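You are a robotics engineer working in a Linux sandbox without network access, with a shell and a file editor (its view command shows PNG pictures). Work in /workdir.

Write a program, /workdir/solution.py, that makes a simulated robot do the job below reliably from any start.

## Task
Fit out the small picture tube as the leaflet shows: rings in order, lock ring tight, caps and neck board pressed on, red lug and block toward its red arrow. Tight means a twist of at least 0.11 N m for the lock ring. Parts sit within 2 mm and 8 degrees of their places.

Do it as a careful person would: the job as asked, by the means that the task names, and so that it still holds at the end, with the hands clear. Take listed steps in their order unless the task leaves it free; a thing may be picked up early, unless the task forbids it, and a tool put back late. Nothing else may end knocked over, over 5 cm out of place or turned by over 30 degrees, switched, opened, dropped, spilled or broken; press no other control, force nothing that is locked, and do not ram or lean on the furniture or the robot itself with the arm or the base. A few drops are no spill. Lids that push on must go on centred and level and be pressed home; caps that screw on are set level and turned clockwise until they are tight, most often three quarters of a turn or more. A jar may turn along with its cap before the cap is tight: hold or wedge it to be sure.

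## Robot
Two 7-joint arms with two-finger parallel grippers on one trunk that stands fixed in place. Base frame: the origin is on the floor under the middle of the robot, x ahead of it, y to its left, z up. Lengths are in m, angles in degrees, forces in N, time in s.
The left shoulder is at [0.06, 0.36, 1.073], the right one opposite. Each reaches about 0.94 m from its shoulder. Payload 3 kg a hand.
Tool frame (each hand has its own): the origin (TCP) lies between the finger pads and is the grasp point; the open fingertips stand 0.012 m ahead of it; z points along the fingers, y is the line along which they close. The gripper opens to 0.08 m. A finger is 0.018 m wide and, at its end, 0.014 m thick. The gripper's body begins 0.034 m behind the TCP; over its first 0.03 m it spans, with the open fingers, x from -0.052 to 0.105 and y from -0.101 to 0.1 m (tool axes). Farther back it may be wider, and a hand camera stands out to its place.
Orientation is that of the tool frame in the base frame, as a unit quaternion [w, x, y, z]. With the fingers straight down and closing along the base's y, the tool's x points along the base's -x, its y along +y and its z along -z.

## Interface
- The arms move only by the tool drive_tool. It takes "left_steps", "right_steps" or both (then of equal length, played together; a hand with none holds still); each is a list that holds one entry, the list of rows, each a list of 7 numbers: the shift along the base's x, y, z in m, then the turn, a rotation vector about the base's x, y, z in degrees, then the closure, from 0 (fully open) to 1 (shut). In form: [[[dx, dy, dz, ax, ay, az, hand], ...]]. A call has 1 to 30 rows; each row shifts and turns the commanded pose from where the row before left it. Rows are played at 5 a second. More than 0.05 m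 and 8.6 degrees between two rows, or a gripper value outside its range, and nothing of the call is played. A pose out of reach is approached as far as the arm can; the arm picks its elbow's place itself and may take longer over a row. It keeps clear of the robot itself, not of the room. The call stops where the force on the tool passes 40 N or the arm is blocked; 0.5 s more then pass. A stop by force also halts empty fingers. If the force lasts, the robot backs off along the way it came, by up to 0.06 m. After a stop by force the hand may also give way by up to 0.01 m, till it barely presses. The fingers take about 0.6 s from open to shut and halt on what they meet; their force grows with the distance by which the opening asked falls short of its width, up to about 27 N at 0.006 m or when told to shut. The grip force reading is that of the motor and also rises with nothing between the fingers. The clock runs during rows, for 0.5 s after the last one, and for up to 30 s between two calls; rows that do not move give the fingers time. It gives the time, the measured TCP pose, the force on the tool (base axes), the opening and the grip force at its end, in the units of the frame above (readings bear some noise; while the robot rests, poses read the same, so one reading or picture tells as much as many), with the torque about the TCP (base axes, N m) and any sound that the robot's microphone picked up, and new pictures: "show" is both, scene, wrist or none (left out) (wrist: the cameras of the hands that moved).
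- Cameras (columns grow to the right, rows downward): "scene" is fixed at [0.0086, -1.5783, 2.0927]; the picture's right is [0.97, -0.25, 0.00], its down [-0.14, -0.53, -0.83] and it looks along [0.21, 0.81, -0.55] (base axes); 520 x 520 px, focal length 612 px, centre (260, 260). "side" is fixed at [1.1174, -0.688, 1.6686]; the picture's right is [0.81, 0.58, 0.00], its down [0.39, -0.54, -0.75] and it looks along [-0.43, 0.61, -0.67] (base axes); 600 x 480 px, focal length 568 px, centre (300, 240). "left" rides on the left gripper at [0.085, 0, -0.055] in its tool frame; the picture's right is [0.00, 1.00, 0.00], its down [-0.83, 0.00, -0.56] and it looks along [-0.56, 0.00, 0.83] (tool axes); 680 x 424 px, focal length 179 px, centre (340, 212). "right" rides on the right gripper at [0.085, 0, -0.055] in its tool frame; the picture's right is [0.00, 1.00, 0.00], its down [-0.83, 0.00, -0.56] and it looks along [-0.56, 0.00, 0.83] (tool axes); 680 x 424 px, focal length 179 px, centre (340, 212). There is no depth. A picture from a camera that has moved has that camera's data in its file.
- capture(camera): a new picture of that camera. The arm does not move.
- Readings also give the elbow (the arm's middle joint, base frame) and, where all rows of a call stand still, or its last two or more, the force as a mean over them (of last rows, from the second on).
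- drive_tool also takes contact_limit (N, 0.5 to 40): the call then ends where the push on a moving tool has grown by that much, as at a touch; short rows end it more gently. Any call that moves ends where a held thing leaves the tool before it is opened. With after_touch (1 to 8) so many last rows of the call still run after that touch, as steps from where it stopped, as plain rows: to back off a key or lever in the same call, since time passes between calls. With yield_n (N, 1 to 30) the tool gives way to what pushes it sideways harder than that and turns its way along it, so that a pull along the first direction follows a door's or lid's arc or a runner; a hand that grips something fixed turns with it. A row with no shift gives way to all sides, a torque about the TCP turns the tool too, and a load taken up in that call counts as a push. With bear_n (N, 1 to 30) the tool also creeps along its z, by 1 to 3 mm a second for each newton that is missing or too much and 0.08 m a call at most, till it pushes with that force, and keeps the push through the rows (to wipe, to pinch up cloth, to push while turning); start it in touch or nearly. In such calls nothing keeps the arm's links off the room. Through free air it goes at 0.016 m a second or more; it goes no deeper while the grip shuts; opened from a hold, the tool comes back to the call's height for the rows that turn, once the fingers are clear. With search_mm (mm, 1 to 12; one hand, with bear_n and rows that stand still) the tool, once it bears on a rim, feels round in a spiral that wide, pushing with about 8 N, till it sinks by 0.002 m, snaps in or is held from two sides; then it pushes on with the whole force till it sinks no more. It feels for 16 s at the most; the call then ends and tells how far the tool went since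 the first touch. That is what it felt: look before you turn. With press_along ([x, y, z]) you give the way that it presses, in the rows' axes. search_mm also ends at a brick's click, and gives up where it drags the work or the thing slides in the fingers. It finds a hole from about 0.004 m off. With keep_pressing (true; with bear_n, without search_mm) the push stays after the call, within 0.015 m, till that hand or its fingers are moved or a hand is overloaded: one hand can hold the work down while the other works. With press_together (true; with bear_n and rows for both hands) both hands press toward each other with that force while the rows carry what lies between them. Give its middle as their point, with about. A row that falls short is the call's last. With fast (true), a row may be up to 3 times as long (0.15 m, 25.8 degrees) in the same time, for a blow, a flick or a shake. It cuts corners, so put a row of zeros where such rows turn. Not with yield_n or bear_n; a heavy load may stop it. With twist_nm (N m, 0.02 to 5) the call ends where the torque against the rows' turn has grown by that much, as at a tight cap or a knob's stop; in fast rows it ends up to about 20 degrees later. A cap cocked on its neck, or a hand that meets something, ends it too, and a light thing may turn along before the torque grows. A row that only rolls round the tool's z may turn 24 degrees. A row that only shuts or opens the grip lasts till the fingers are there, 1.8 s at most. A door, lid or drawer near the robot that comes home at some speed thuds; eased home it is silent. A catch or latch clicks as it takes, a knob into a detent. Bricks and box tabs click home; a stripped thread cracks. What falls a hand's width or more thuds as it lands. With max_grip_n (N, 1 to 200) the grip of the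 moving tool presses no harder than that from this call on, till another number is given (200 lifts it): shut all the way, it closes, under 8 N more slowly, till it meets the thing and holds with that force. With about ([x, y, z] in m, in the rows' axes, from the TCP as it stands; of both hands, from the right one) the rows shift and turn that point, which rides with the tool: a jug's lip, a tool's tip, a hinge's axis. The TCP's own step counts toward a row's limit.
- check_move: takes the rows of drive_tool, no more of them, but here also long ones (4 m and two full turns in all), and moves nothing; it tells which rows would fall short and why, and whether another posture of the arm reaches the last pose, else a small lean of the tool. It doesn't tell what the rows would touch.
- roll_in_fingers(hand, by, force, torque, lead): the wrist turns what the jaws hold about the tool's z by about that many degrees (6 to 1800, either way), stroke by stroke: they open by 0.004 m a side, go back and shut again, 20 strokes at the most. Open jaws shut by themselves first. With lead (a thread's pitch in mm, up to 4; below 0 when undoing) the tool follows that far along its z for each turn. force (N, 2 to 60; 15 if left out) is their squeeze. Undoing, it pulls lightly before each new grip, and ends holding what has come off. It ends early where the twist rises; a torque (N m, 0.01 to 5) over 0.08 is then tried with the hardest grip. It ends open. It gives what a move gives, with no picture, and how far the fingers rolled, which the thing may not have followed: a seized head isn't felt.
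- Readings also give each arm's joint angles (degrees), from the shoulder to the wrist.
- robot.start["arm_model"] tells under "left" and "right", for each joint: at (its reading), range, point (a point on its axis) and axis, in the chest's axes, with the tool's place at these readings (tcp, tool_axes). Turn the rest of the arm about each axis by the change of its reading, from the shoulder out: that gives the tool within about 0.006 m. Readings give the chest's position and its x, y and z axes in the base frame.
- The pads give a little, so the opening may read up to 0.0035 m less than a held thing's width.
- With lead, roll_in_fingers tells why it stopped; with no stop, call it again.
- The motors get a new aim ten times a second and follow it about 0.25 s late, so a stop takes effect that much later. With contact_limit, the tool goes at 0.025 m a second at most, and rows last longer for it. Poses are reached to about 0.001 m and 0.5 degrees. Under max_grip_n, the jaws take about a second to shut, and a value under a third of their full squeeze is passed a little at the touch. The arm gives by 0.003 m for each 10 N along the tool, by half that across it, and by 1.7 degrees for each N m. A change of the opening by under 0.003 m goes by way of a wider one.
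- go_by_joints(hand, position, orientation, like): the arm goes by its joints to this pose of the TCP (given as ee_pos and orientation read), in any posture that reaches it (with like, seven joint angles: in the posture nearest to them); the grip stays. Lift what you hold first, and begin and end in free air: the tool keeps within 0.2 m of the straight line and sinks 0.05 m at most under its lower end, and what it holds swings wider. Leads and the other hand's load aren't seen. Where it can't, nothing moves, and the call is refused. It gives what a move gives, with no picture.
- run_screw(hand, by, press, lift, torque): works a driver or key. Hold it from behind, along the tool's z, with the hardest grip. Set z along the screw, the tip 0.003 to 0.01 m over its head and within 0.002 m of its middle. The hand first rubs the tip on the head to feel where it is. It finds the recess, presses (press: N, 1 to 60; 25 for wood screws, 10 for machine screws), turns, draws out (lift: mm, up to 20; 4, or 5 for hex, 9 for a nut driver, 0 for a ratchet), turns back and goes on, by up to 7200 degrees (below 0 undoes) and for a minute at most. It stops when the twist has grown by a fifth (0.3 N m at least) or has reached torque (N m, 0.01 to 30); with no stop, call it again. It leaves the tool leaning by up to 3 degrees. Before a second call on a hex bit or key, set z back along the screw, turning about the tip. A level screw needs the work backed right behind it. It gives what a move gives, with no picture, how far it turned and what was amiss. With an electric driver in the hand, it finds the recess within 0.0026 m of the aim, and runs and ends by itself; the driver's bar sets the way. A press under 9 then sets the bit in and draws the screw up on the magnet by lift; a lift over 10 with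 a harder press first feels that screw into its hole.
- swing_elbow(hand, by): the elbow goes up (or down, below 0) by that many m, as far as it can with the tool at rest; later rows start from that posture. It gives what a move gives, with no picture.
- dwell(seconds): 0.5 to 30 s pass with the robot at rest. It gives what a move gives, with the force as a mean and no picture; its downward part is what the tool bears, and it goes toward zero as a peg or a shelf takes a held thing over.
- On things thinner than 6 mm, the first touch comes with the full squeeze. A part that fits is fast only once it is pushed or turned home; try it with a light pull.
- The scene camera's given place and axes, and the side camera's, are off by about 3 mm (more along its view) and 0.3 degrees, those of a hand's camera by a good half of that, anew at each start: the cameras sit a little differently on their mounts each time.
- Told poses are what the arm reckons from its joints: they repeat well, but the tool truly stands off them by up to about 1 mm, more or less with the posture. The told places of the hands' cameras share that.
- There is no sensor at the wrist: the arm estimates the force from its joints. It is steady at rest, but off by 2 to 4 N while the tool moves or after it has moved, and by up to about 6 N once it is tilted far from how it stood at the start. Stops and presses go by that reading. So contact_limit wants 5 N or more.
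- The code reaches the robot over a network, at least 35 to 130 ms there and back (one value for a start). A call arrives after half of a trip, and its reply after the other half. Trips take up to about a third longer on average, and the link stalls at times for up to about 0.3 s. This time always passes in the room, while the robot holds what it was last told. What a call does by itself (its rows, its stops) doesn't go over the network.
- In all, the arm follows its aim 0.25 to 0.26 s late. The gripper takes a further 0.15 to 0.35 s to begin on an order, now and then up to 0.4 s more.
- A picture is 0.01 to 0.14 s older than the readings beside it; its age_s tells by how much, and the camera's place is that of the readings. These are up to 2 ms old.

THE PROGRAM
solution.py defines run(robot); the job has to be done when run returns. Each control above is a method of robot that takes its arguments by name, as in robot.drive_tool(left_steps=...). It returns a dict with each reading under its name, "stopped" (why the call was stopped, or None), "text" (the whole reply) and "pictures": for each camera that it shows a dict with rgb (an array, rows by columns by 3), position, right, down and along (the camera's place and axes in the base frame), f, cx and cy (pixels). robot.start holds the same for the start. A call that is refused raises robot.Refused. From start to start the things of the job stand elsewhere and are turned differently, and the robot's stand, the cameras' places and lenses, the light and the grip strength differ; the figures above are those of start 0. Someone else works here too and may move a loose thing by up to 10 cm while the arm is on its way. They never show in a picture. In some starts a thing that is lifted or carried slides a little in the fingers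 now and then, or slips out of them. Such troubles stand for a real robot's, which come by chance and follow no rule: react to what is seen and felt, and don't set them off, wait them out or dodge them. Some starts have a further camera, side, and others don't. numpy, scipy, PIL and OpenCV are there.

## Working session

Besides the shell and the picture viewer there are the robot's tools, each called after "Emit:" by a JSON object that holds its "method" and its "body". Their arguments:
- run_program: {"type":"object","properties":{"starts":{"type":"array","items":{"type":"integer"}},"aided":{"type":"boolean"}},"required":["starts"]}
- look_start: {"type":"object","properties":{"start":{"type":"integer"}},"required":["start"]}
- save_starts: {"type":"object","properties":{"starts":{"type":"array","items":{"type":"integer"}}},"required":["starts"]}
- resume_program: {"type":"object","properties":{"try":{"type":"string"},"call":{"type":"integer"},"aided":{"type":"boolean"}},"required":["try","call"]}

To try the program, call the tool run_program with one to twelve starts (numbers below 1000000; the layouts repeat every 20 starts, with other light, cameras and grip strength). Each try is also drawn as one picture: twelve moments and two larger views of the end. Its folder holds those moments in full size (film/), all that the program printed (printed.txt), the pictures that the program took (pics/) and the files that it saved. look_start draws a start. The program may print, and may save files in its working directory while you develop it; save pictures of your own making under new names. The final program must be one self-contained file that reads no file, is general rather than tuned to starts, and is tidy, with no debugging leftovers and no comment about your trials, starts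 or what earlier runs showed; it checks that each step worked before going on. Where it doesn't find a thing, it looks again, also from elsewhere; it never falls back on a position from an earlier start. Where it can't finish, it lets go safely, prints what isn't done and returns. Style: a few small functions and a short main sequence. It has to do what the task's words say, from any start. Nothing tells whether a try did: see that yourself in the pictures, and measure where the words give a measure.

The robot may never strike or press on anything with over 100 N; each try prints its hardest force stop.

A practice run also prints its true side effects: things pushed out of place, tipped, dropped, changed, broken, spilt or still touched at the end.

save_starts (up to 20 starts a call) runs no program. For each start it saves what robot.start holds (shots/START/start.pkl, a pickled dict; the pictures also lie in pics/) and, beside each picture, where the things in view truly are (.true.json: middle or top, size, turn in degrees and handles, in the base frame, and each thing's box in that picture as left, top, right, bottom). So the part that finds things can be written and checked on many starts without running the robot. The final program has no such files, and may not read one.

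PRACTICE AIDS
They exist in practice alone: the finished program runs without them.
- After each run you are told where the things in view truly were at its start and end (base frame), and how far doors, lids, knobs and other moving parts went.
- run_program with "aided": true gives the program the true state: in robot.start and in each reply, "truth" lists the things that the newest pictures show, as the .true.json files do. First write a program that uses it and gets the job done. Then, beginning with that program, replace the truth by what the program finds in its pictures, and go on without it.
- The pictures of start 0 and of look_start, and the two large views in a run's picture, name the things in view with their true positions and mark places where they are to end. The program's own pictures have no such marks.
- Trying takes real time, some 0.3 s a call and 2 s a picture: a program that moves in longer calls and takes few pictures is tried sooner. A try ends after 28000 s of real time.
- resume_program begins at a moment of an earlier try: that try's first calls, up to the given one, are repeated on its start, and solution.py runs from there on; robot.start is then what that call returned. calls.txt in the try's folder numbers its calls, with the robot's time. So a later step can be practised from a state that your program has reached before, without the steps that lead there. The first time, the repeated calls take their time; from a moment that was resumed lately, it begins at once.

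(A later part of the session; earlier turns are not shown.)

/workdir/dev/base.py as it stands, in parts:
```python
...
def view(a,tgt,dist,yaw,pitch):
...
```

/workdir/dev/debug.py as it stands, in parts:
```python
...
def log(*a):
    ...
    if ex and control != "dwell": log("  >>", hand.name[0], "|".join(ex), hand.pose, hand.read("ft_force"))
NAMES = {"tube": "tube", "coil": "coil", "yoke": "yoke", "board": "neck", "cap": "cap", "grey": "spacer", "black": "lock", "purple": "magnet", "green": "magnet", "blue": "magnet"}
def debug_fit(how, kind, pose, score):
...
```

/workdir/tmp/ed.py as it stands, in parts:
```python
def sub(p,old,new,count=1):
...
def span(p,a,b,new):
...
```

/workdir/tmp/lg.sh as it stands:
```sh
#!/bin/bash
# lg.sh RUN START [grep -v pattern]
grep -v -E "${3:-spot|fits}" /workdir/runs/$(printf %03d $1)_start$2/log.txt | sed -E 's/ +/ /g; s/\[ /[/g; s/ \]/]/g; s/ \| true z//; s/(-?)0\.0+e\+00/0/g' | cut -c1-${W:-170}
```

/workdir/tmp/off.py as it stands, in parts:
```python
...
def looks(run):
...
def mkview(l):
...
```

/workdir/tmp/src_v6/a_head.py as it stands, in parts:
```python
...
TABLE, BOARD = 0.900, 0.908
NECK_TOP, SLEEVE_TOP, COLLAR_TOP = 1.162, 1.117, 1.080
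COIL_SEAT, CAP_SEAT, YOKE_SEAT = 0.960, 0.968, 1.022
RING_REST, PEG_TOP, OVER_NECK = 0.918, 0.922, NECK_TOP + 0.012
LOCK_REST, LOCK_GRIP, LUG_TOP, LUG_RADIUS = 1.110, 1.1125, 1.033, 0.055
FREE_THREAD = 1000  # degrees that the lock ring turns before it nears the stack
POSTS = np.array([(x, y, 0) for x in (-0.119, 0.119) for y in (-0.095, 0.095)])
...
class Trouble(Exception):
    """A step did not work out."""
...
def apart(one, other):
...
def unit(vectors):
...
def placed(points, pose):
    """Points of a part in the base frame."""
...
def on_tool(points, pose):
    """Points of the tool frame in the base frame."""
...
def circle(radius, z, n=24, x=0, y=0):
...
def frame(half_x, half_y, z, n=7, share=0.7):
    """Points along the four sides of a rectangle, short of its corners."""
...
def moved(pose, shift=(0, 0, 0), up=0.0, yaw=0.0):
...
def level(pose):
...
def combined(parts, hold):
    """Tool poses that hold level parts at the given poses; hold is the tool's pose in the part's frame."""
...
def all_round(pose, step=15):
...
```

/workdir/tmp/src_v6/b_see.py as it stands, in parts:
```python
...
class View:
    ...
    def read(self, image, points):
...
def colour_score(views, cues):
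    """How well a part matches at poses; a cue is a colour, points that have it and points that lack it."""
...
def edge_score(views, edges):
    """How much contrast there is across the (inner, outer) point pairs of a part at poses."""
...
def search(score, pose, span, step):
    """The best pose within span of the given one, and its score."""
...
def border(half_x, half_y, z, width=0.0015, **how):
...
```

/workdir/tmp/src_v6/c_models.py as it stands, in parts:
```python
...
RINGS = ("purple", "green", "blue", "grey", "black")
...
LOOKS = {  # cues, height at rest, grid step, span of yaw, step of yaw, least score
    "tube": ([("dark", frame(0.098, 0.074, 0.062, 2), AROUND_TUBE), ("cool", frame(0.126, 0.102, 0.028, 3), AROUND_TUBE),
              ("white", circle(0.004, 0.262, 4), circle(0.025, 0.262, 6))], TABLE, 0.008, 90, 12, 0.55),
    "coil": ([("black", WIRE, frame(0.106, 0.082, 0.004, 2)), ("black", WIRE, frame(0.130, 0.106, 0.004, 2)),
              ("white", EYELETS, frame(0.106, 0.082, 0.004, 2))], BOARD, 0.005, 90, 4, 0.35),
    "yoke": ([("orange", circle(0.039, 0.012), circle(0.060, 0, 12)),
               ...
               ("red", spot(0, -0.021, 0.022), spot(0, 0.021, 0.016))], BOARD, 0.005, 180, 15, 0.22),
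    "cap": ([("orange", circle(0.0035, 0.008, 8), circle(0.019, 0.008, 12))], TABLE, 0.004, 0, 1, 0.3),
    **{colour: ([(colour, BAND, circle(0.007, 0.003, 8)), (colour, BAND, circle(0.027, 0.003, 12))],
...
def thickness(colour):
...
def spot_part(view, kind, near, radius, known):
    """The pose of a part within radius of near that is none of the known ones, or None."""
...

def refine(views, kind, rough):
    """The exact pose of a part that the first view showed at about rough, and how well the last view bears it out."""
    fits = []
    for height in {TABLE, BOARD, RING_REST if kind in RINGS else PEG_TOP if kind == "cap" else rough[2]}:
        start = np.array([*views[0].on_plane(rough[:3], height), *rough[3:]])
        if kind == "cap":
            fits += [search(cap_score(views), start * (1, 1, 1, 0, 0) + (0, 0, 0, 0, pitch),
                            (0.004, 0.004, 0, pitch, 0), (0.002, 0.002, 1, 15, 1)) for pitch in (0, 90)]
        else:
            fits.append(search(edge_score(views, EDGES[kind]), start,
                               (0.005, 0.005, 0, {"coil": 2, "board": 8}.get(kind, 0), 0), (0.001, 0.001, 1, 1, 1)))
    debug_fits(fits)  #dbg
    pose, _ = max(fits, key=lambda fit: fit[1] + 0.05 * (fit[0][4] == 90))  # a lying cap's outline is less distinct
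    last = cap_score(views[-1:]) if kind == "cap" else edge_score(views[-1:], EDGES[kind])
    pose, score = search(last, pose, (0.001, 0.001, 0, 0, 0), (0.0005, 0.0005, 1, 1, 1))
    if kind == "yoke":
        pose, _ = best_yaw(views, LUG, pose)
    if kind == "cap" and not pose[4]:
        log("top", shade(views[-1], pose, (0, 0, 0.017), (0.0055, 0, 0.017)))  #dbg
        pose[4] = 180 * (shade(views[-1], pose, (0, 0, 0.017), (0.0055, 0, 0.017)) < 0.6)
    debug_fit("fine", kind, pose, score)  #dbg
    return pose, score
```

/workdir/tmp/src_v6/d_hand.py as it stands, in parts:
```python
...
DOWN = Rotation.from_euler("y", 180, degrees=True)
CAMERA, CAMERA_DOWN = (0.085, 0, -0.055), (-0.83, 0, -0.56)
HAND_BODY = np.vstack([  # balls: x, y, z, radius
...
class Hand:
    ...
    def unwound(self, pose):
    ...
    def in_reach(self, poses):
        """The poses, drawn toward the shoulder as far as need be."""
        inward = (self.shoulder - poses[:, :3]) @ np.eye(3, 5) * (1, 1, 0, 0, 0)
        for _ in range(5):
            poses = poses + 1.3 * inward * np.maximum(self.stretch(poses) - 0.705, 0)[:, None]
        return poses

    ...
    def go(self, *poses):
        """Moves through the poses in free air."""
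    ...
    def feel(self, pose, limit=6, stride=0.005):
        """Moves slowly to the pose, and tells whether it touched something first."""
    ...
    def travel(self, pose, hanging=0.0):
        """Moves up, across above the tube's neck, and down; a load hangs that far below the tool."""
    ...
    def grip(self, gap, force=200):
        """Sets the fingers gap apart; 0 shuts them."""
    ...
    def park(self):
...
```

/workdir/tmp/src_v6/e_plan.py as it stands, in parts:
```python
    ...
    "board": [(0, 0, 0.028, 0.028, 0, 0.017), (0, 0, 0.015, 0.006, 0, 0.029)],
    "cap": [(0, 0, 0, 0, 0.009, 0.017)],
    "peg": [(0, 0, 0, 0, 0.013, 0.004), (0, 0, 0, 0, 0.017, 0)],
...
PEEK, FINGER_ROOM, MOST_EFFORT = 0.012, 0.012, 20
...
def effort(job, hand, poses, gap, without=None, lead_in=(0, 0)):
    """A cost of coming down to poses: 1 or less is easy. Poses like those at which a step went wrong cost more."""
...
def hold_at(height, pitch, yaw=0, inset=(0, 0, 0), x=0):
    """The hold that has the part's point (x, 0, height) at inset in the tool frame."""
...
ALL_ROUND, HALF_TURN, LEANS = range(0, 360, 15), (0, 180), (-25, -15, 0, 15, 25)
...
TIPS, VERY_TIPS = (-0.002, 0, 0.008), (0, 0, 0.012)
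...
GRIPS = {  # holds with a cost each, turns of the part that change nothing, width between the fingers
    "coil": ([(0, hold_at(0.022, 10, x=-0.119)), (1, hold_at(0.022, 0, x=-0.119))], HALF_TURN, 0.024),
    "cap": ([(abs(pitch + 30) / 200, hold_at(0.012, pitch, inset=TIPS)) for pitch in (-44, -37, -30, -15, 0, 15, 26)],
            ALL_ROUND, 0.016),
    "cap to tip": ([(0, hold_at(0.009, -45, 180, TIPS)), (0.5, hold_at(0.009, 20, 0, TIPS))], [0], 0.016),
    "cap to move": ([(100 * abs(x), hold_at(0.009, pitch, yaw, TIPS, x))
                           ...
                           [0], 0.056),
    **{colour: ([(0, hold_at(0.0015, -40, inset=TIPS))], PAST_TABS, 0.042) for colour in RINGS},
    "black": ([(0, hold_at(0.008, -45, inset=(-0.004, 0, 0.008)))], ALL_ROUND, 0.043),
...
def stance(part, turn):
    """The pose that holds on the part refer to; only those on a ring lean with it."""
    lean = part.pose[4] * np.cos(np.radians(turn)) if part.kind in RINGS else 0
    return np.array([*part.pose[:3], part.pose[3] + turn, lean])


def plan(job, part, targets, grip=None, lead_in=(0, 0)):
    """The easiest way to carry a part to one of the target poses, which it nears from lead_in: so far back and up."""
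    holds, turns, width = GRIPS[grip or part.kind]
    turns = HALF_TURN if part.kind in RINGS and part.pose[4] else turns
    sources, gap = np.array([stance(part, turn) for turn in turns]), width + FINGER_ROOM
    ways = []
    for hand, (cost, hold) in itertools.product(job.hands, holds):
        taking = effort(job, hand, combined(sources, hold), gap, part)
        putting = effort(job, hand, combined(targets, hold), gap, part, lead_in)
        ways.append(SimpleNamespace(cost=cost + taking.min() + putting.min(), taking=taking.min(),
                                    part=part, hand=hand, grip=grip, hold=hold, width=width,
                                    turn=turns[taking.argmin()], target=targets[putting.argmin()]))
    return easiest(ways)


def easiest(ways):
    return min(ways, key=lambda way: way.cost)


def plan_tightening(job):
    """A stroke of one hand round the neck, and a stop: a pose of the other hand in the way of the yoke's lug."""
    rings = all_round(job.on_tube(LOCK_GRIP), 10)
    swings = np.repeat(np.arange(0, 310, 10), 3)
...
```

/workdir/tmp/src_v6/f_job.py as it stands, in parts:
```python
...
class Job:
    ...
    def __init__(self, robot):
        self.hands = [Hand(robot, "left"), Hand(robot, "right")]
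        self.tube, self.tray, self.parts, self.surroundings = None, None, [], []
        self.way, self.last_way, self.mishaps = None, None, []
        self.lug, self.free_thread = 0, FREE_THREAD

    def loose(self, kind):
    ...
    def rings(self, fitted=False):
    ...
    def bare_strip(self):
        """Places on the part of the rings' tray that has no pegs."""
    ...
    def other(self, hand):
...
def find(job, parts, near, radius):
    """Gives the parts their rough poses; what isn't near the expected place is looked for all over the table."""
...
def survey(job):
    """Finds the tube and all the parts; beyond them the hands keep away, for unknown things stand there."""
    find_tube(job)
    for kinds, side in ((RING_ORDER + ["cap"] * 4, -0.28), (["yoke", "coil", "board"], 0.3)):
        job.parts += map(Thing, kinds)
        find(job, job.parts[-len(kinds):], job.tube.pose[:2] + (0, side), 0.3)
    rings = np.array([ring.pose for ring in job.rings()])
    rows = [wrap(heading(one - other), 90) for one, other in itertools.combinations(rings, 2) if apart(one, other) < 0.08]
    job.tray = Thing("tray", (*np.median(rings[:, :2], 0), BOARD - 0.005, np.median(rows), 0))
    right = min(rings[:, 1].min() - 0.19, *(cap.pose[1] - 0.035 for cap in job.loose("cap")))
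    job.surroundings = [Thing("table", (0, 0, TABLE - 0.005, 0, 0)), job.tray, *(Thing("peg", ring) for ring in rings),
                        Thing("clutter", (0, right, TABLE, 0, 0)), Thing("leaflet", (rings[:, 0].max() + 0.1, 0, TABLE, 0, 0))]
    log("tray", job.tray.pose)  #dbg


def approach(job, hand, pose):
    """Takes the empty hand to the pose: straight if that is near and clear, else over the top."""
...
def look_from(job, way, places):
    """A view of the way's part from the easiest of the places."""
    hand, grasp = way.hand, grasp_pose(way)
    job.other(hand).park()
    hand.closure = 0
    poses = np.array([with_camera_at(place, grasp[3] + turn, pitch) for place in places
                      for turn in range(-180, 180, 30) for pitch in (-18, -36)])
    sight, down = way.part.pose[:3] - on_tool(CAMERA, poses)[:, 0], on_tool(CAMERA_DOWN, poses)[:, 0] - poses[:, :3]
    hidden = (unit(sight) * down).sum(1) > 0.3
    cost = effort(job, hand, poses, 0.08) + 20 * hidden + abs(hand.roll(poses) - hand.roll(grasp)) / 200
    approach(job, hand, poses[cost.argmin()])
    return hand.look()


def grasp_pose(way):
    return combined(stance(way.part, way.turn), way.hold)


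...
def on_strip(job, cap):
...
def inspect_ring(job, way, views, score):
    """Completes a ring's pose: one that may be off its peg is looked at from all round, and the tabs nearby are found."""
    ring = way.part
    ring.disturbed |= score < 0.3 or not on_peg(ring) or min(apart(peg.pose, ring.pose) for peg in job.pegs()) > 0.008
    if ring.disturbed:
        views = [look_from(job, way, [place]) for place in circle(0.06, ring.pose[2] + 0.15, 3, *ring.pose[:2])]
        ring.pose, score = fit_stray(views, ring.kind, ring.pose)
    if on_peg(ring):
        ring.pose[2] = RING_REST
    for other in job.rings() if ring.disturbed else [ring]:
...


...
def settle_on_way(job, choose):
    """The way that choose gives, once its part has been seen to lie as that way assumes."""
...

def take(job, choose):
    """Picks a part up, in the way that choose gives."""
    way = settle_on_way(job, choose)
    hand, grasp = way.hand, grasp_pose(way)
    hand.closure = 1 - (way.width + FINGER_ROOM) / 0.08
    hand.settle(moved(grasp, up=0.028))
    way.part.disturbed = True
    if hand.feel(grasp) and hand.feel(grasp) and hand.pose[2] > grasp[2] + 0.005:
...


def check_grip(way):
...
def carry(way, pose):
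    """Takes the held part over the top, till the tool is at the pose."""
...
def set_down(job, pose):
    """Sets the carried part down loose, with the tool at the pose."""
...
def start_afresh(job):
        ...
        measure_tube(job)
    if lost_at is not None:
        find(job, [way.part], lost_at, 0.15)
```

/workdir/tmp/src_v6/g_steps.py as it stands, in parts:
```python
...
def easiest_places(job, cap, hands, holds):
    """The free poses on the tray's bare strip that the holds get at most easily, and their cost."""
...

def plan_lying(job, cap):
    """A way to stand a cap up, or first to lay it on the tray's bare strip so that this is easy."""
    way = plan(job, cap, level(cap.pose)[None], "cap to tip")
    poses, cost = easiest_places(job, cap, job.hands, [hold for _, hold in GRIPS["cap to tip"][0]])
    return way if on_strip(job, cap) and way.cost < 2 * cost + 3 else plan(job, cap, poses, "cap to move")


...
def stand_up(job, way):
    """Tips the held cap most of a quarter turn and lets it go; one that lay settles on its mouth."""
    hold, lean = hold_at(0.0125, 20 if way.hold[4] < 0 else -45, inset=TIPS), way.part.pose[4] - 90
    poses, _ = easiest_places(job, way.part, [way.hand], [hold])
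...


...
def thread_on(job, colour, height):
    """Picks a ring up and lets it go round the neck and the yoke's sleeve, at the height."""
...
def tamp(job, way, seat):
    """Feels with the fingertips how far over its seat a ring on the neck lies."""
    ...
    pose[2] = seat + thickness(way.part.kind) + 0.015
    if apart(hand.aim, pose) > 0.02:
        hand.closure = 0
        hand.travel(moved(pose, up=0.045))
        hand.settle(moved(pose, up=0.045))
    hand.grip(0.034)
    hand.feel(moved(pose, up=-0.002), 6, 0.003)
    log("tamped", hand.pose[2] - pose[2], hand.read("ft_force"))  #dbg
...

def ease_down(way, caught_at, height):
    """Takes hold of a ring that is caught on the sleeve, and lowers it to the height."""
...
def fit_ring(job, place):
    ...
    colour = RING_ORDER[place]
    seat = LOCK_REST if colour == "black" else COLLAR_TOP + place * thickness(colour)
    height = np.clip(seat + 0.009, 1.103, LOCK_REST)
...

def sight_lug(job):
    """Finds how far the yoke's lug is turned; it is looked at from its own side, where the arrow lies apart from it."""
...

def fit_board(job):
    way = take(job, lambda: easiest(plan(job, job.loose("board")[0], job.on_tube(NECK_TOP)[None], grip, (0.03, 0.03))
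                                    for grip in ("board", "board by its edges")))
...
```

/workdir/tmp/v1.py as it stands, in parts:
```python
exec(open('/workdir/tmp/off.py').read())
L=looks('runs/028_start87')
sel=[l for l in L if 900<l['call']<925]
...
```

View /workdir/tmp/a.png

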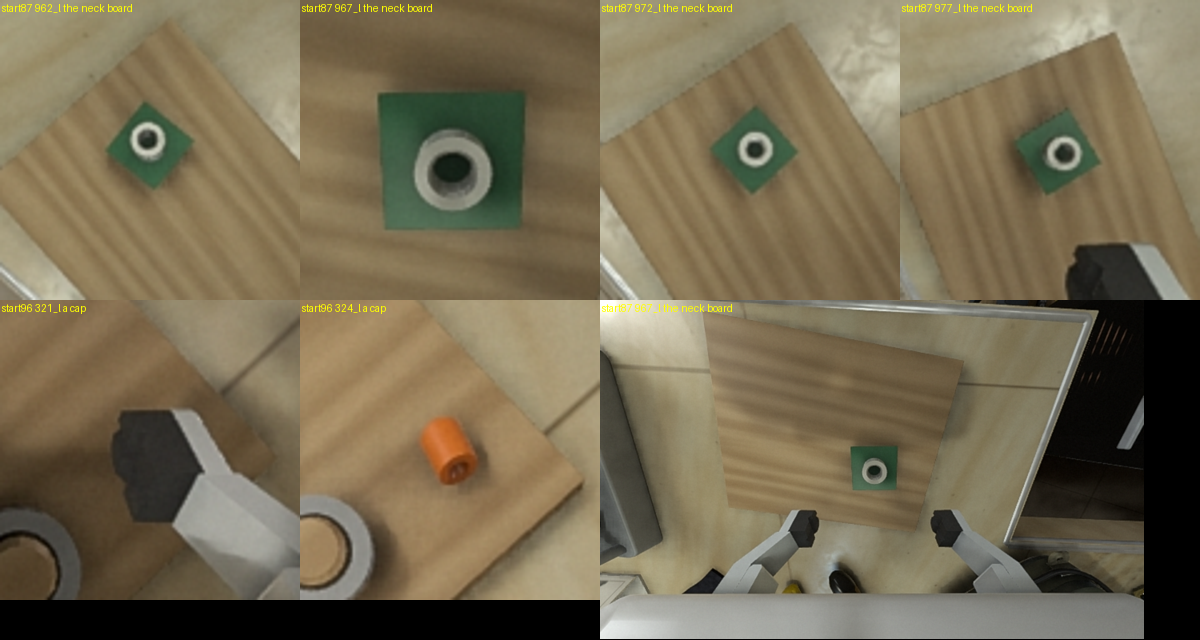

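```bash
cd /workdir && for f in runs/02[68]_start*/log.txt; do echo -n "$(echo $f | cut -d/ -f2) "; grep "tamped" $f | awk '{printf "%5.1f ",$4*1000}'; echo; done; cat dev/drop2.py; W=200 tmp/lg.sh 28 97 "fits|spot" | sed -n '28,50p;92,108p'
```

```text
026_start41   0.1  -0.2  -0.2  -0.2  -0.2  -0.5  -0.7  -0.7  -0.3 
026_start49   0.5   0.3   0.3   0.1   0.0  -0.1  -0.3  -0.3   0.3 
026_start60   0.3  -0.2  -0.2  -0.2  -0.4  -0.8  -0.7  -0.7  -0.6 
026_start61   0.0  -0.3  -0.2  -0.3  -0.3  -0.6  -0.7  -0.8  -0.3 
026_start62   0.0  -0.2  -0.6  -0.4  -0.4  -0.4  -0.7  -0.6  -0.3 
026_start64   0.2  -0.2  -0.3  -0.3  -0.5  -0.4  -0.6  -0.6  -0.2 
026_start66   0.1   0.0  -0.1  -0.3  -0.5  -0.5  -0.6  -0.7  -0.3 
026_start67  -0.3  -0.4  -0.6  -0.9  -1.0  -1.0  -1.0  -1.2  -0.7 
026_start73   0.0   0.0  -0.3  -0.2  -0.5  -0.4  -0.5  -0.6  -0.5 
026_start76  -0.3   0.1  -0.6  -0.8  -0.6  -0.4  -0.9  -1.1  -0.1 
026_start77  -0.1  -0.3  -0.2  -0.5  -0.5  -0.6  -0.7  -0.9  -0.4 
026_start79  -1.0  -0.4  -0.9  -0.3  -0.7  -1.5  -1.0  -1.0  -1.5 
028_start80   0.6   0.3   0.3   0.3   0.1   0.0  -0.3  -0.2   0.1 
028_start81  -0.3  -0.4  -0.6  -0.9  -0.8  -0.8  -0.9  -1.1  -0.7 
028_start84   0.2   0.2  -0.2  -0.6  -0.3  -0.2  -0.5  -0.6  -0.1 
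028_start87  -0.3  -0.6  -0.5  -0.6  -0.8  -0.9  -0.9  -1.1  -0.7 
028_start89   0.5   0.5   0.3  -0.2   0.1  -0.3   0.0  -0.1   0.1 
028_start91   0.0  -0.1  -0.3  -0.5  -0.5  -0.4  -0.8  -0.6   0.3 
028_start92   0.0  -0.3  -0.4  -0.4  -0.6  -0.8  -0.7  -0.9  -0.4 
028_start93  -0.5  -0.5  -0.7  -0.7  -1.4  -1.2  -1.1  -1.4  -1.0 
028_start95   0.6  -0.5 
028_start96 
028_start97   0.0  -0.1  -0.1  -0.5  -0.5  -0.8  -0.9  -1.1  -0.2 
028_start99  -0.5  -0.3  -0.3  -0.5  -0.6  -0.4  -0.7  -1.0  -0.5 

RNG = np.random.default_rng()
def truth_of(kind):
    return [t for t in DBG.truth if NAMES[kind] in t["name"]]

def drop_test(job, kind, choose, tries):
    for n in range(tries):
        way = take(job, choose)
        hand = way.hand
        top = moved(hand.aim, up=RNG.uniform(0.12, 0.22)) + (0, 0, 0, 0, RNG.uniform(-14, 14))
        hand.go(top)
        hand.closure = 1 - (way.width + 0.004) / 0.08
        hand.drive(between(hand.aim, moved(hand.aim, RNG.uniform(-0.025, 0.025, 3), up=0.03), 0.012))
        hand.call("dwell", seconds=2.5)
        job.way = None
        overlook(job, way.part.pose)
        t = truth_of(kind)
        log("DROPPED", kind, top - grasp_pose(way), way.part.pose, t)
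        if not t: return
        t = t[0]
        if t["tilt"] > 3:
            c = np.array(t["centre"]); DBG.tag = "fallen " + kind
            way.part.pose[:2] = c[:2]
            for shift in ((-0.04, 0), (-0.12, 0.1), (0, -0.12)):
                overlook(job, c[:2] + shift)
            for place in circle(0.06, c[2] + 0.2, 4, *c[:2]):
                look_from(job, way, [place])
            return
        find(job, [way.part], way.part.pose, 0.15)

def run(robot):
    job = DBG.job = Job(robot)
    survey(job)
    fit_coil(job)
    for kind, choose in (("board", lambda: plan(job, job.loose("board")[0], job.on_tube(NECK_TOP)[None])),
                         ("yoke", lambda: plan(job, job.loose("yoke")[0], job.on_tube(YOKE_SEAT)[None]))):
        DBG.tag = kind
        try: drop_test(job, kind, choose, 3)
        except Trouble as trouble: log("TROUBLE", trouble); let_go(job)
    let_go(job)
[121 206] fine cap [0.7089 -0.2244 0.9 -84.375 90.] 0.65 
[125 211] took [0.0001 -0.0003 -0.0002 -0.0056 -0.3075] 0.0148
[133 224] way cap None left 0.6 [0.5001 -0.0749 0.92 0. 0.] [0.7963 0.1456 0.988 375.7188 0.]
[144 256] top 1.198198
[144 256] fine cap [0.4979 -0.0765 0.9 0. 0.] 0.64 
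[149 262] took [-0.0004 -0.0006 -0.0005 -0.344 0.2288] 0.0151
[156 272] pin [-0.0013 -0.0016] 0.26
[160 276] >> l stopped in row 4 (left hand): touch [0.7947 0.1441 0.9886 15.515 0.0981] [-0.2 0. -0.1]
[160 276] down [-0.0003 0.0001 0.0006 -0.2038 0.0981] [-0.2 0. -0.1]
[161 281] >> l the left tool went since the first touch: [-0.0024, -0.0001, -0.0012]|heard: snap|stopped in row 10 (left hand): it sank and bears again, or is held from two sides [0.7923 0.1442 0.9874
[161 281] pressed True [-0.0027 0.0002 -0.0006 -0.202 1.2487] [1.6 1.5 -0.2]
[163 284] ===== a cap
[163 284] way cap None left 1.2 [0.6762 -0.1788 0.9263 360. 26.] [0.7925 0.3403 0.9863 308.2188 26.]
[173 312] fine cap [0.6821 -0.1788 0.908 16.4062 90.] 0.62 
[183 329] mouth [np.float32(0.11895734), np.float32(0.03369873)]
[183 329] way cap cap to tip left 0.5 [0.678 -0.18 0.9241 196.4062 -45.] [0.678 -0.18 0.9241 196.4062 -45.]
[189 334] fine cap [0.683 -0.1788 0.908 19.2188 90.] 0.59 
[194 341] took [0.0004 -0.0002 0.0004 0.097 -0.334] 0.0148
[204 355] way cap None left 1.2 [0.6762 -0.1788 0.9263 720. 26.] [0.7925 0.3403 0.9863 308.2188 26.]
[212 377] top 1.0688009
[212 377] fine cap [0.6796 -0.1769 0.908 0. 0.] 0.57 
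[216 382] took [0.0004 -0.0002 -0.0001 0. -0.1224] 0.0148
[223 392] pin [-0.0002 -0.0012] 0.27
[366 610] TROUBLE a cap the cap didn't snap on
[366 610] ===== a cap
[386 641] tube tube [0.6765 0.2399 0.9 180.7188 0.] 0.35 
[386 641] way cap None left 0.3 [0.5668 -0.1756 0.9282 510. -15.] [0.5564 0.3333 0.9882 315.7188 -15.]
[394 651] top 1.0523907
[394 651] fine cap [0.5667 -0.1763 0.908 0. 0.] 0.62 
[399 657] took [-0.0001 -0.0005 0.0003 -0.2092 -0.0524] 0.0151
[406 669] pin [0. 0.0009] 0.33
[410 673] >> l stopped in row 4 (left hand): touch [0.5567 0.3344 0.9908 -44.3311 -14.8996] [0.7 2.3 2.2]
[410 673] down [0.0003 0.0002 0.0026 -0.0499 0.1004] [0.7 2.3 2.2]
[411 676] >> l the left tool went since the first touch: [0.0004, 0.0001, -0.0032]|heard: snap|stopped in row 10 (left hand): it sank and bears again, or is held from two sides [0.5573 0.3345 0.9875 -
[411 676] pressed True [0.0009 0.0003 -0.0007 -0.153 0.2112] [0. 0.8 1.3]
[413 678] ===== the yoke
[413 678] way yoke None left 0.8 [0.6247 0.5624 0.988 60. -45.] [0.6765 0.2399 1.102 240.7188 -45.]
[421 689] fine yoke [0.6241 0.562 0.908 -82.5 0.] 0.58 
[421 689] way yoke None left 0.8 [0.6241 0.562 0.988 -82.5 -45.] [0.6765 0.2399 1.102 180.7188 -45.]
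[429 701] fine yoke [0.6244 0.5623 0.908 -84.8438 0.] 0.63 
```

```bash
cd /workdir && W=170 tmp/lg.sh 28 97 "fits|spot|took|tube tube" | awk -F'[][ ]' '$2>=223 && $2<=366'; W=150 tmp/lg.sh 28 93 "fits|spot|took|>>" | tail -32
```

```text
[223 392] pin [-0.0002 -0.0012] 0.27
[226 396] >> l stopped in row 4 (left hand): touch [0.7918 0.3401 0.9878 -51.7207 25.7976] [-1.5 0.2 -0.5]
[226 396] down [-0.0005 0.001 0.0015 0.0606 -0.2024] [-1.5 0.2 -0.5]
[227 399] >> l the left tool went since the first touch: [-0.0005, 0.0005, -0.0045]|heard: snap|stopped in row 10 (left hand): it sank and bears again, or is held from tw
[227 399] pressed True [-0.0011 0.0014 -0.0035 -0.1949 1.6893] [-0.9 0.7 -2.2]
[229 402] ===== a cap
[229 402] way cap None right 1.3 [0.6332 -0.1611 0.9202 120. -15.] [0.5601 0.1431 0.9882 210.7188 -15.]
[240 424] top 1.080295
[240 424] fine cap [0.633 -0.1627 0.908 0. 0.] 0.69 
[251 439] pin [-0.0034 0.0018] 0.40
[255 443] >> r stopped in row 4 (right hand): touch [0.5568 0.145 0.9919 210.5658 -15.0842] [-1.5 1.5 0.1]
[255 443] down [0.0001 0.0001 0.0037 -0.1529 -0.0842] [-1.5 1.5 0.1]
[256 448] >> r the right tool went since the first touch: [0.0002, -0.0002, -0.0016]|heard: snap|stopped in row 10 (right hand): it sank and bears again, or is held from 
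[256 448] pressed True [0.0002 -0.0004 0.0018 -0.1818 -0.6122] [-0.8 -1. 1.4]
[258 451] ===== a cap
[258 451] way cap None left 1.3 [0.5939 -0.1848 0.9202 150. -15.] [0.5579 0.333 0.9882 315.7188 -15.]
[269 471] fine cap [0.5926 -0.1873 0.908 -20.625 90.] 0.62 
[275 476] mouth [np.float32(0.10862871), np.float32(0.06161157)]
[275 476] way cap cap to tip right 0.2 [0.5886 -0.1858 0.9241 159.375 -45.] [0.5886 -0.1858 0.9241 159.375 -45.]
[286 495] fine cap [0.5926 -0.1865 0.908 68.4375 90.] 0.53 
[296 514] mouth [np.float32(0.072608575), np.float32(0.047159832)]
[296 514] way cap cap to move right 0.1 [0.5929 -0.1857 0.9252 68.4375 -20.] [0.5623 -0.1744 0.9252 30. -20.]
[302 521] fine cap [0.5923 -0.1872 0.908 -17.8125 90.] 0.61 
[308 528] mouth [np.float32(0.58139503), np.float32(0.055439346)]
[308 528] way cap cap to tip right 0.2 [0.5882 -0.1859 0.9241 162.1875 -45.] [0.5882 -0.1859 0.9241 162.1875 -45.]
[316 541] fine cap [0.5924 -0.1867 0.908 -25.7812 90.] 0.57 
[331 563] way cap None left 0.3 [0.5596 -0.1737 0.9279 510. -30.] [0.5562 0.3315 0.9879 225.7188 -30.]
[342 579] top 1.0340735
[342 579] fine cap [0.5669 -0.1757 0.908 0. 0.] 0.59 
[354 595] pin [-0.0004 0.0018] 0.31
[357 599] >> l stopped in row 4 (left hand): touch [0.5558 0.3331 0.989 -134.6554 -29.6949] [-0.1 2. 0.9]
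[357 599] down [-0.0001 -0.0002 0.0011 -0.3741 0.3051] [-0.1 2. 0.9]
[358 601] >> l the left tool went since the first touch: [-0.0002, -0.0001, -0.0013]|stopped in row 9 (left hand): it sank and bears again, or is held from two sides [0.5
[358 601] pressed False [-0.0001 -0.0005 -0.0004 0.0498 -0.3938] [0.6 2. -1.]
[361 603] pin [0. -0.0002] 0.31
[365 607] >> l stopped in row 4 (left hand): touch [0.5553 0.333 0.9943 -134.4309 -29.8722] [-1. 2.5 -0.2]
[365 607] down [-0.0006 -0.0001 0.0064 -0.1497 0.1278] [-1. 2.5 -0.2]
[366 610] >> l the left tool went since the first touch: [0.0, -0.0001, -0.0021]|stopped in row 10 (left hand): it sank and bears again, or is held from two sides [0.5561
[366 610] pressed False [0.0002 -0.0005 -0.0038 0.3261 -0.5581] [-0.1 1.7 2.2]
[366 610] TROUBLE a cap the cap didn't snap on
[366 610] ===== a cap
[861 1407] stroke 0.01
[865 1415] 20 [1.7 1.3 0.] 0.0414 
[867 1418] stroke -0.01
[870 1424] 20 [1.5 -0.1 -1.3] 0.0414 
[872 1427] stroke 0.01
[875 1432] 20 [1. -0.6 -1.7] 0.0414 
[877 1436] stroke 0.01
[880 1441] 20 [1.7 -1.4 -1.4] 0.0414 
[882 1445] stroke 0.00
[886 1453] 20 [0.1 0.1 -1.5] 0.0409 
[888 1456] stroke -0.01
[891 1462] 20 [1.1 -0.6 -2.1] 0.0409 
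[893 1465] stroke 0.00
[896 1470] 20 [1.3 0.5 0.5] 0.0409 
[898 1474] stroke 0.03
[901 1479] 20 [1.3 -0.6 2.5] 0.0409 
[903 1483] stroke 0.24
[907 1490] ===== turning the lug to the arrow
[912 1497] tube tube [0.5681 0.1616 0.9 -87.25 0.] 0.40 
[917 1501] lug yoke [0.5681 0.1616 1.022 -165.3125 0.] 0.96 
[926 1522] neck [-0.0003 -0.0001] 0.81 tube [0.5678 0.1616 0.9 -87.25 0.] 0.42 
[948 1559] tube tube [0.568 0.1615 0.9 -86.625 0.] 0.40 
[953 1564] lug yoke [0.568 0.1615 1.022 -89.8125 0.] 0.89 
[961 1583] neck [0.0001 -0.0003] 0.82 tube [0.5682 0.1612 0.9 -86.625 0.] 0.40 
[979 1610] tube tube [0.5677 0.1617 0.9 -85.6562 0.] 0.40 
[984 1614] lug yoke [0.5677 0.1617 1.022 -87.25 0.] 0.84 
[984 1614] ===== the neck board
[984 1614] way board board left 0.1 [0.5663 0.4651 0.94 4.2188 0.] [0.5677 0.1617 1.194 4.3438 0.]
[992 1627] fine board [0.5679 0.465 0.908 -86.9062 0.] 0.37 
[1004 1642] neck [-0.0003 -0.0005] 0.67 tube [0.5674 0.1612 0.9 -85.6562 0.] 0.54 
[1008 1646] down [0.0008 0.0007 0.0108 0.013 0.] [1.2 -1.6 -1.6]
[1009 1650] pressed True [0.0016 -0.0001 -0.0003 -0.1014 -0.1103] [-3.3 -2.3 1.4]
```

```bash
cd /workdir && cat > tmp/v2.py <<'E'
exec(open('/workdir/tmp/off.py').read())
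ims=[]
L=looks('runs/027_start6'); sel=[l for l in L if l['tag'].startswith('fallen')]
print([(l['call'],l['place']) for l in sel]); 
print([x for x in open('runs/027_start6/log.txt') if 'DROPPED' in x or 'board' in x][-8:])
sel=[l for l in L if l['call']>=84]
print([(l['call'],l['tag'],l['place']) for l in sel][:12])
L=looks('runs/026_start67'); print([(l['call'],l['place']) for l in L if l['call']>=928][:12])
E
python3 tmp/v2.py; ls runs | grep 027; grep -h DROPPED runs/027*/log.txt | cut -c1-150 | head -60 | grep board
```

```text
[]
['[35 50] spot board [  0.6123   0.517    0.908  -90.       0.    ] 0.36 \n', '[62 111] way board None left 6.4 [ 0.6123  0.517   0.94    0.     25.    ] [ 0.6749  0.2282  1.194  -6.375  25.    ]\n', '[67 121] spot board [  0.6098   0.5147   0.908  -89.5312   0.    ] 0.57 \n', '[70 124] fine board [  0.6127   0.516    0.908  -90.7188   0.    ] 0.38 \n', '[84 145] DROPPED board [ 0.      0.      0.2077  0.     -7.5974] [  0.6127   0.516    0.908  -90.7188   0.    ] []\n', "[110 177] DROPPED yoke [   0.        0.        0.1929 -360.      -12.533 ] [  0.6211   0.6212   0.908  -92.4375   0.    ] [{'name': 'small yoke', 'centre': [0.653, 0.645, 0.955], 'size': [0.1, 0.11, 0.095], 'yaw': -105.0, 'tilt': 0, 'foot_top_z': [0.908, 1.003]}]\n", "[141 212] DROPPED yoke [   0.        0.        0.2077 -360.       12.9414] [   0.6584    0.6441    0.908  -104.1562    0.    ] [{'name': 'small yoke', 'centre': [0.649, 0.635, 0.955], 'size': [0.1, 0.11, 0.095], 'yaw': -105.0, 'tilt': 0, 'foot_top_z': [0.908, 1.003]}]\n", "[171 246] DROPPED yoke [   0.        0.        0.172  -360.        3.5293] [   0.654     0.6337    0.908  -105.        0.    ] [{'name': 'small yoke', 'centre': [0.651, 0.623, 0.955], 'size': [0.1, 0.11, 0.095], 'yaw': -107.0, 'tilt': 0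, 'foot_top_z': [0.908, 1.003]}]\n"]
[(84, 'board', array([0.612 , 0.5202, 1.3202])), (87, 'yoke', array([0.5663, 0.6309, 1.1584])), (90, 'yoke', array([0.6099, 0.6392, 1.1274])), (93, 'yoke', array([0.6558, 0.6606, 1.1583])), (96, 'yoke', array([0.6359, 0.6405, 1.1279])), (110, 'yoke', array([0.6199, 0.6244, 1.3196])), (115, 'yoke', array([0.58  , 0.625 , 1.3198])), (118, 'yoke', array([0.6049, 0.6574, 1.1577])), (121, 'yoke', array([0.6475, 0.6644, 1.1268])), (124, 'yoke', array([0.609 , 0.661 , 1.1568])), (127, 'yoke', array([0.6728, 0.6623, 1.127 ])), (141, 'yoke', array([0.6568, 0.6477, 1.3195]))]
[(928, array([0.5777, 0.5725, 1.3188])), (933, array([0.4976, 0.6722, 1.3185])), (938, array([0.4978, 0.4724, 1.3187])), (943, array([0.5009, 0.1513, 1.3181])), (951, array([ 0.5006, -0.1498,  1.3155])), (959, array([0.501 , 0.4518, 1.3183])), (964, array([0.6814, 0.1522, 1.3178])), (972, array([ 0.68  , -0.1497,  1.3154])), (980, array([0.6811, 0.4528, 1.3179])), (990, array([0.6553, 0.2545, 1.3187])), (995, array([0.5681, 0.5767, 1.0963])), (1000, array([0.5792, 0.5728, 1.3189]))]
027_start10
027_start11
027_start12
027_start14
027_start15
027_start18
027_start19
027_start2
027_start3
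027_start5
027_start6
027_start8
[81 123] DROPPED board [ 0.      0.      0.2317 -0.      4.8693] [  0.5291   0.483    0.908  -81.8438   0.    ] []
[83 120] DROPPED board [   0.        0.        0.157  -360.      -11.0078] [  0.6269   0.4715   0.908  -85.0938   0.    ] []
[95 141] DROPPED board [ 0.      0.      0.2086  0.     10.0743] [  0.5204   0.4812   0.908  -85.5938   0.    ] []
[82 120] DROPPED board [ 0.      0.      0.1808  0.     -5.3418] [  0.6853   0.3767   0.908  -89.6875   0.    ] []
[85 134] DROPPED board [ 0.      0.      0.1916 -0.     13.5939] [  0.6658   0.3904   0.908  -85.5625   0.    ] []
[89 130] DROPPED board [0.     0.     0.2069 0.     0.5756] [  0.6751   0.5479   0.908  -85.7812   0.    ] []
[79 125] DROPPED board [  0.       0.       0.1867   0.     -10.2045] [  0.7169   0.5032   0.908  -86.8125   0.    ] []
[84 145] DROPPED board [ 0.      0.      0.2077  0.     -7.5974] [  0.6127   0.516    0.908  -90.7188   0.    ] []
[86 128] DROPPED board [ 0.      0.      0.2364  0.     12.8834] [  0.5804   0.4357   0.908  -90.5      0.    ] []
```

```bash
cd /workdir && cat > tmp/e1.py <<'E'
import sys; sys.path.insert(0,'/workdir/tmp')
from ed import *
A,C,D,P,F,G,H=['src/%s.py'%n for n in 'a_head c_models d_hand e_plan f_job g_steps h_main'.split()]
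sub(A,'''FREE_THREAD = 1000''','''PLATE = 0.015  # height of the neck board's plate, whichever way up it lies
FREE_THREAD = 1000''')
sub(C,'''    "cap": ([("orange", circle(0.0035''','''    "fallen board": ([("green", circle(0.021, 0, 16), circle(0.048, 0, 16))], BOARD + PLATE, 0.005, 0, 1, 0.2),
    "cap": ([("orange", circle(0.0035''')
sub(C,'''def refine(views''','''def fit_plate(views, rough):
    """The pose of the middle of a fallen neck board's plate, how well the views bear it out, and whether its socket is up."""
    green = colour_score(views, [("green", *border(0.028, 0.028, 0, 0.003))])
    pose, score = search(green, level(rough), (0.008, 0.008, 0.012, 90, 48), (0.004, 0.004, 0.004, 15, 16))
    pose, _ = search(edge_score(views, [border(0.028, 0.028, 0, 0.0008)]), pose,
                     (0.002, 0.002, 0.002, 4, 4), (0.001, 0.001, 0.001, 2, 2))
    socket, bare = (np.mean([view.read(view.maps["green"], placed(points, pose)[None]) for view in views])
                    for points in (circle(0.011, 0.0145), frame(0.024, 0.024, 0)))
    log("plate", pose, "%.2f %.2f %.2f" % (score, socket, bare))  #dbg
    return pose if abs(pose[4]) > 12 else level(pose), score, socket < 0.2 * bare


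def refine(views''')
sub(D,'''CAMERA, CAMERA_DOWN = (0.085, 0, -0.055), (-0.83, 0, -0.56)''','''CAMERA, TOWARD_FINGERS = (0.085, 0, -0.055), (-0.72, 0, -0.72)''')
sub(F,'''    sight, down = way.part.pose[:3] - on_tool(CAMERA, poses)[:, 0], on_tool(CAMERA_DOWN, poses)[:, 0] - poses[:, :3]
    hidden = (unit(sight) * down).sum(1) > 0.3
''','''    sight, toward = way.part.pose[:3] - on_tool(CAMERA, poses)[:, 0], on_tool(TOWARD_FINGERS, poses)[:, 0] - poses[:, :3]
    hidden = (sight * toward).sum(1) > 0
''')
sub(P,'''    "cap": [(0, 0, 0, 0, 0.009, 0.017)],''','''    "fallen board": [(0, 0, 0.028, 0.028, 0, 0.02)],
    "cap": [(0, 0, 0, 0, 0.009, 0.017)],''')
sub(P,'''    **{colour: ([(0, hold_at(0.0015, -40''','''    "fallen board": ([(0, hold_at(0.004, pitch)) for pitch in (-35, 15)], HALF_TURN, 0.056),
    "board by its socket": ([(0, hold_at(0.0125, -25, inset=(0, 0, 0.006)))], range(0, 360, 90), 0.028),
    **{colour: ([(0, hold_at(0.0015, -40''')
sub(P,'''only those on a ring lean with it."""
    lean = part.pose[4] * np.cos(np.radians(turn)) if part.kind in RINGS else 0''','''those on a cap don't lean with it."""
    lean = 0 if part.kind == "cap" else part.pose[4] * np.cos(np.radians(turn))''')
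sub(P,'''def plan(job, part, targets, grip=None, lead_in=(0, 0)):
    """The easiest way to carry a part to one of the target poses, which it nears from lead_in: so far back and up."""
    holds, turns, width = GRIPS[grip or part.kind]
    turns = HALF_TURN if part.kind in RINGS and part.pose[4] else turns''','''def ways_to(job, part, targets, grip=None, lead_in=(0, 0)):
    """Ways to carry a part to one of the target poses, which it nears from lead_in: so far back and up."""
    holds, turns, width = GRIPS[grip or part.kind]
    turns = HALF_TURN if part.kind != "cap" and part.pose[4] else turns''')
sub(P,'''target=targets[putting.argmin()]))
    return easiest(ways)


def easiest(ways):
    return min(ways, key=lambda way: way.cost)
''','''target=targets[putting.argmin()]))
    return ways


def easiest(ways):
    return min(ways, key=lambda way: way.cost)


def plan(*task, **how):
    return easiest(ways_to(*task, **how))
''')
sub(F,'''        self.tube, self.tray, self.parts, self.surroundings = None, None, [], []''','''        self.tube, self.tray, self.board_place, self.parts, self.surroundings = None, None, None, [], []''')
sub(F,'''    rings = np.array([ring.pose for ring in job.rings()])
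    rows =''','''    job.board_place, rings = job.loose("board")[0].pose, np.array([ring.pose for ring in job.rings()])
    rows =''')
sub(F,'''def grasp_pose(way):''','''def look_round(job, way):
    return [look_from(job, way, [place]) for place in circle(0.06, way.part.pose[2] + 0.15, 3, *way.part.pose[:2])]


def grasp_pose(way):''')
sub(F,'''        views = [look_from(job, way, [place]) for place in circle(0.06, ring.pose[2] + 0.15, 3, *ring.pose[:2])]
''','''        views = look_round(job, way)
''')
sub(F,'''def take(job, choose):
    """Picks a part up, in the way that choose gives."""
    way = settle_on_way(job, choose)
    hand, grasp''','''def take(job, choose):
    return pick_up(job, settle_on_way(job, choose))


def pick_up(job, way):
    """Grips and lifts the way's part, from just over it."""
    hand, grasp''')
sub(F,'''    if lost_at is not None:
        find(job, [way.part], lost_at, 0.15)''','''    if lost_at is not None:
        if way.part.kind == "board":
            way.part.kind = "fallen board"
        find(job, [way.part], lost_at, 0.15)''')
sub(G,'''def plan_lying(job, cap):
    """A way to stand a cap up, or first to lay it on the tray's bare strip so that this is easy."""
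    way = plan(job, cap, level(cap.pose)[None], "cap to tip")
    poses, cost = easiest_places(job, cap, job.hands, [hold for _, hold in GRIPS["cap to tip"][0]])
    return way if on_strip(job, cap) and way.cost < 2 * cost + 3 else''','''def tipped_hold(way):
    return hold_at(0.0125, 20 if way.hold[4] < 0 else -45, inset=TIPS)


def plan_lying(job, cap):
    """A way to stand a cap up, or first to lay it on the tray's bare strip so that this is easy."""
    ways = ways_to(job, cap, level(cap.pose)[None], "cap to tip")
    for way in ways:
        way.cost += easiest_places(job, cap, [way.hand], [tipped_hold(way)])[1]
    way = easiest(ways)
    poses, cost = easiest_places(job, cap, job.hands, [hold for _, hold in GRIPS["cap to tip"][0]])
    return way if on_strip(job, cap) and way.cost < 3 * cost + 3.5 else''')
sub(G,'''    hold, lean = hold_at(0.0125, 20 if way.hold[4] < 0 else -45, inset=TIPS), way.part.pose[4] - 90''','''    hold, lean = tipped_hold(way), way.part.pose[4] - 90''')
sub(G,'''    if apart(hand.aim, pose) > 0.02:
        hand.closure = 0
''','''    if apart(hand.aim, pose) > 0.02:
        job.other(hand).park()
        hand.closure = 0
''')
sub(G,'''hand.feel(moved(pose, up=-0.002), 6, 0.003)''','''hand.feel(moved(pose, up=-0.005), 6, 0.003)''')
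span(G,'''    seat = LOCK_REST if colour == "black" else COLLAR_TOP''','''def sight_lug''','''    seat = LOCK_REST if colour == "black" else COLLAR_TOP + place * RING_PITCH
    height = np.clip(seat + 0.009, 1.103, LOCK_REST)
    for _ in range(4):
        if len(job.rings(fitted=True)) == place:
            thread_on(job, colour, height)
        ring, excess = job.last_way.part, tamp(job, job.last_way, seat)
        if excess > 0.005:
            ease_down(job.last_way, seat + excess, height)
        elif excess < -0.65 * thickness(colour):
            job.last_way.hand.go(moved(job.last_way.hand.aim, up=0.025))
            find(job, [ring], job.tube.pose, 0.25)
            ring.fitted = False
        else:
            return
    raise Trouble("the ring doesn't lie on the stack")


''')
sub(G,'''def fit_board(job):
''','''def hand_over(job, given):
    """Passes the neck board to the other hand in mid-air, each hand giving it a quarter turn; gives the new way."""
    giver, taker, hold = given.hand, job.other(given.hand), hold_at(0.005, -25, x=0.016)
    places = np.vstack([all_round(moved(place, up=PLATE)) for place in (job.board_place, *job.bare_strip())])
    target = places[effort(job, taker, combined(places, hold), 0.08, given.part).argmin()]
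    way = SimpleNamespace(part=given.part, hand=taker, hold=hold, width=0.056, turn=0, target=target)
    giving, taking = (combined([0.48, 0, 1.33, -90 * one.hand.side, 90], one.hold) for one in (given, way))
    carry(given, giving)
    taker.closure = 0
    taker.travel(moved(taking, (0, 0.05 * taker.side, 0)))
    taker.feel(taking, 8)
    taker.grip(0)
    log("handed", taker.pose - taker.unwound(taking), giver.pose - giver.unwound(giving), taker.read("finger_gap"), taker.read("ft_force"))  #dbg
    passed = taker.read("finger_gap") > 0.05
    job.way, leaving = (way, giver) if passed else (given, taker)
    leaving.grip(0.08)
    leaving.go(moved(leaving.aim, (0, 0.06 * leaving.side, 0)))
    leaving.park()
    check_grip(way)
    return way


def set_upright(job, board):
    """Gets a fallen neck board to stand on its socket."""
    for _ in range(4):
        views = look_round(job, plan(job, board, board.pose[None]))
        board.pose, score, upturned = fit_plate(views, board.pose)
        if score < 0.2:
            find(job, [board], board.pose, 0.15)
        elif upturned or board.pose[4]:
            flat = np.r_[board.pose[:2], BOARD + PLATE, board.pose[3], 0]
            way = plan(job, board, all_round(flat, 180), "board by its socket" if upturned else None)
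            log("way", way.grip, way.hand.name, "%.1f" % way.cost, grasp_pose(way))  #dbg
            if way.cost > MOST_EFFORT:
                raise Trouble("no hand gets at the neck board safely")
            job.other(way.hand).park()
            approach(job, way.hand, moved(grasp_pose(way), up=0.04))
            pick_up(job, way)
            way = hand_over(job, way) if upturned else way
            set_down(job, moved(combined(way.target, way.hold), up=-0.002))
        else:
            board.kind, board.pose = "board", moved(board.pose, up=-PLATE)
            return
    raise Trouble("the neck board doesn't stand up")


def fit_board(job):
    for board in job.loose("fallen board"):
        set_upright(job, board)
''')
sub(A,'''RING_REST, PEG_TOP, OVER_NECK = 0.918, 0.922, NECK_TOP + 0.012''','''RING_REST, RING_PITCH, PEG_TOP, OVER_NECK = 0.918, 0.0029, 0.922, NECK_TOP + 0.012''')
sub(H,'for _ in range(5):','for _ in range(7):')
E
python3 tmp/e1.py && sed -i 's/NAMES = {"tube": "tube",/NAMES = {"fallen board": "neck", "tube": "tube",/' dev/debug.py tmp/off.py && ./mk.sh && python3 tmp/lint.py; cat mk.sh
cat > tmp/v3.py <<'E'
exec(open('/workdir/tmp/off.py').read())
log=print
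src=open('/workdir/src/c_models.py').read(); exec(src[src.index('def fit_plate'):src.index('def refine')])
def test(run,calls,near):
    L=[l for l in looks(run) if l['call'] in calls]; V=[mkview(l) for l in L]
    cues,h,step,_,_,least=LOOKS['fallen board']
    for v,l in zip(V,L):
        print(l['call'],*search(colour_score([v],cues),np.array([*near,h,0,0]),(0.15,0.15,0,0,0),(step,step,1,1,1)))
    r=spot_part(V[0],'fallen board',np.array(near),0.1,[])
    t=time.time(); print(fit_plate(V,r),time.time()-t)
test('runs/028_start87',(902,907,912,917),(0.62,0.6))
test('runs/026_start67',(928,933,995),(0.6,0.6))
test('runs/027_start6',(84,87,90,93),(0.61,0.52))
test('runs/028_start87',(876,879),(0.61,0.57))
E
python3 tmp/v3.py
```

```text
#!/bin/bash
# mk.sh dev [extra.py] : development build;  mk.sh : final build
cd /workdir
if [ -z "$1" ]; then cat src/*.py | grep -v '#dbg' > solution.py
else shift; cat src/*.py dev/debug.py "$@" > solution.py; fi
python3 -m py_compile solution.py && wc -l solution.pyTraceback (most recent call last):
  File "/workdir/tmp/e1.py", line 4, in <module>
    sub(A,'''FREE_THREAD = 1000''','''PLATE = 0.015  # height of the neck board's plate, whichever way up it lies
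    ~~~^^^^^^^^^^^^^^^^^^^^^^^^^^^^^^^^^^^^^^^^^^^^^^^^^^^^^^^^^^^^^^^^^^^^^^^^^^^^^^^^^^^^^^^^^^^^^^^^^^^^^^^^^^
    FREE_THREAD = 1000''')
    ^^^^^^^^^^^^^^^^^^^^^^
  File "/workdir/tmp/ed.py", line 2, in sub
    p='/workdir/src/'+p; s=open(p).read(); assert old in s,(p,old); open(p,'w').write(s.replace(old,new,count))
                           ~~~~^^^
FileNotFoundError: [Errno 2] No such file or directory: '/workdir/src/src/a_head.py'
Traceback (most recent call last):
  File "/workdir/tmp/v3.py", line 3, in <module>
    src=open('/workdir/src/c_models.py').read(); exec(src[src.index('def fit_plate'):src.index('def refine')])
                                                          ~~~~~~~~~^^^^^^^^^^^^^^^^^
ValueError: substring not found
```

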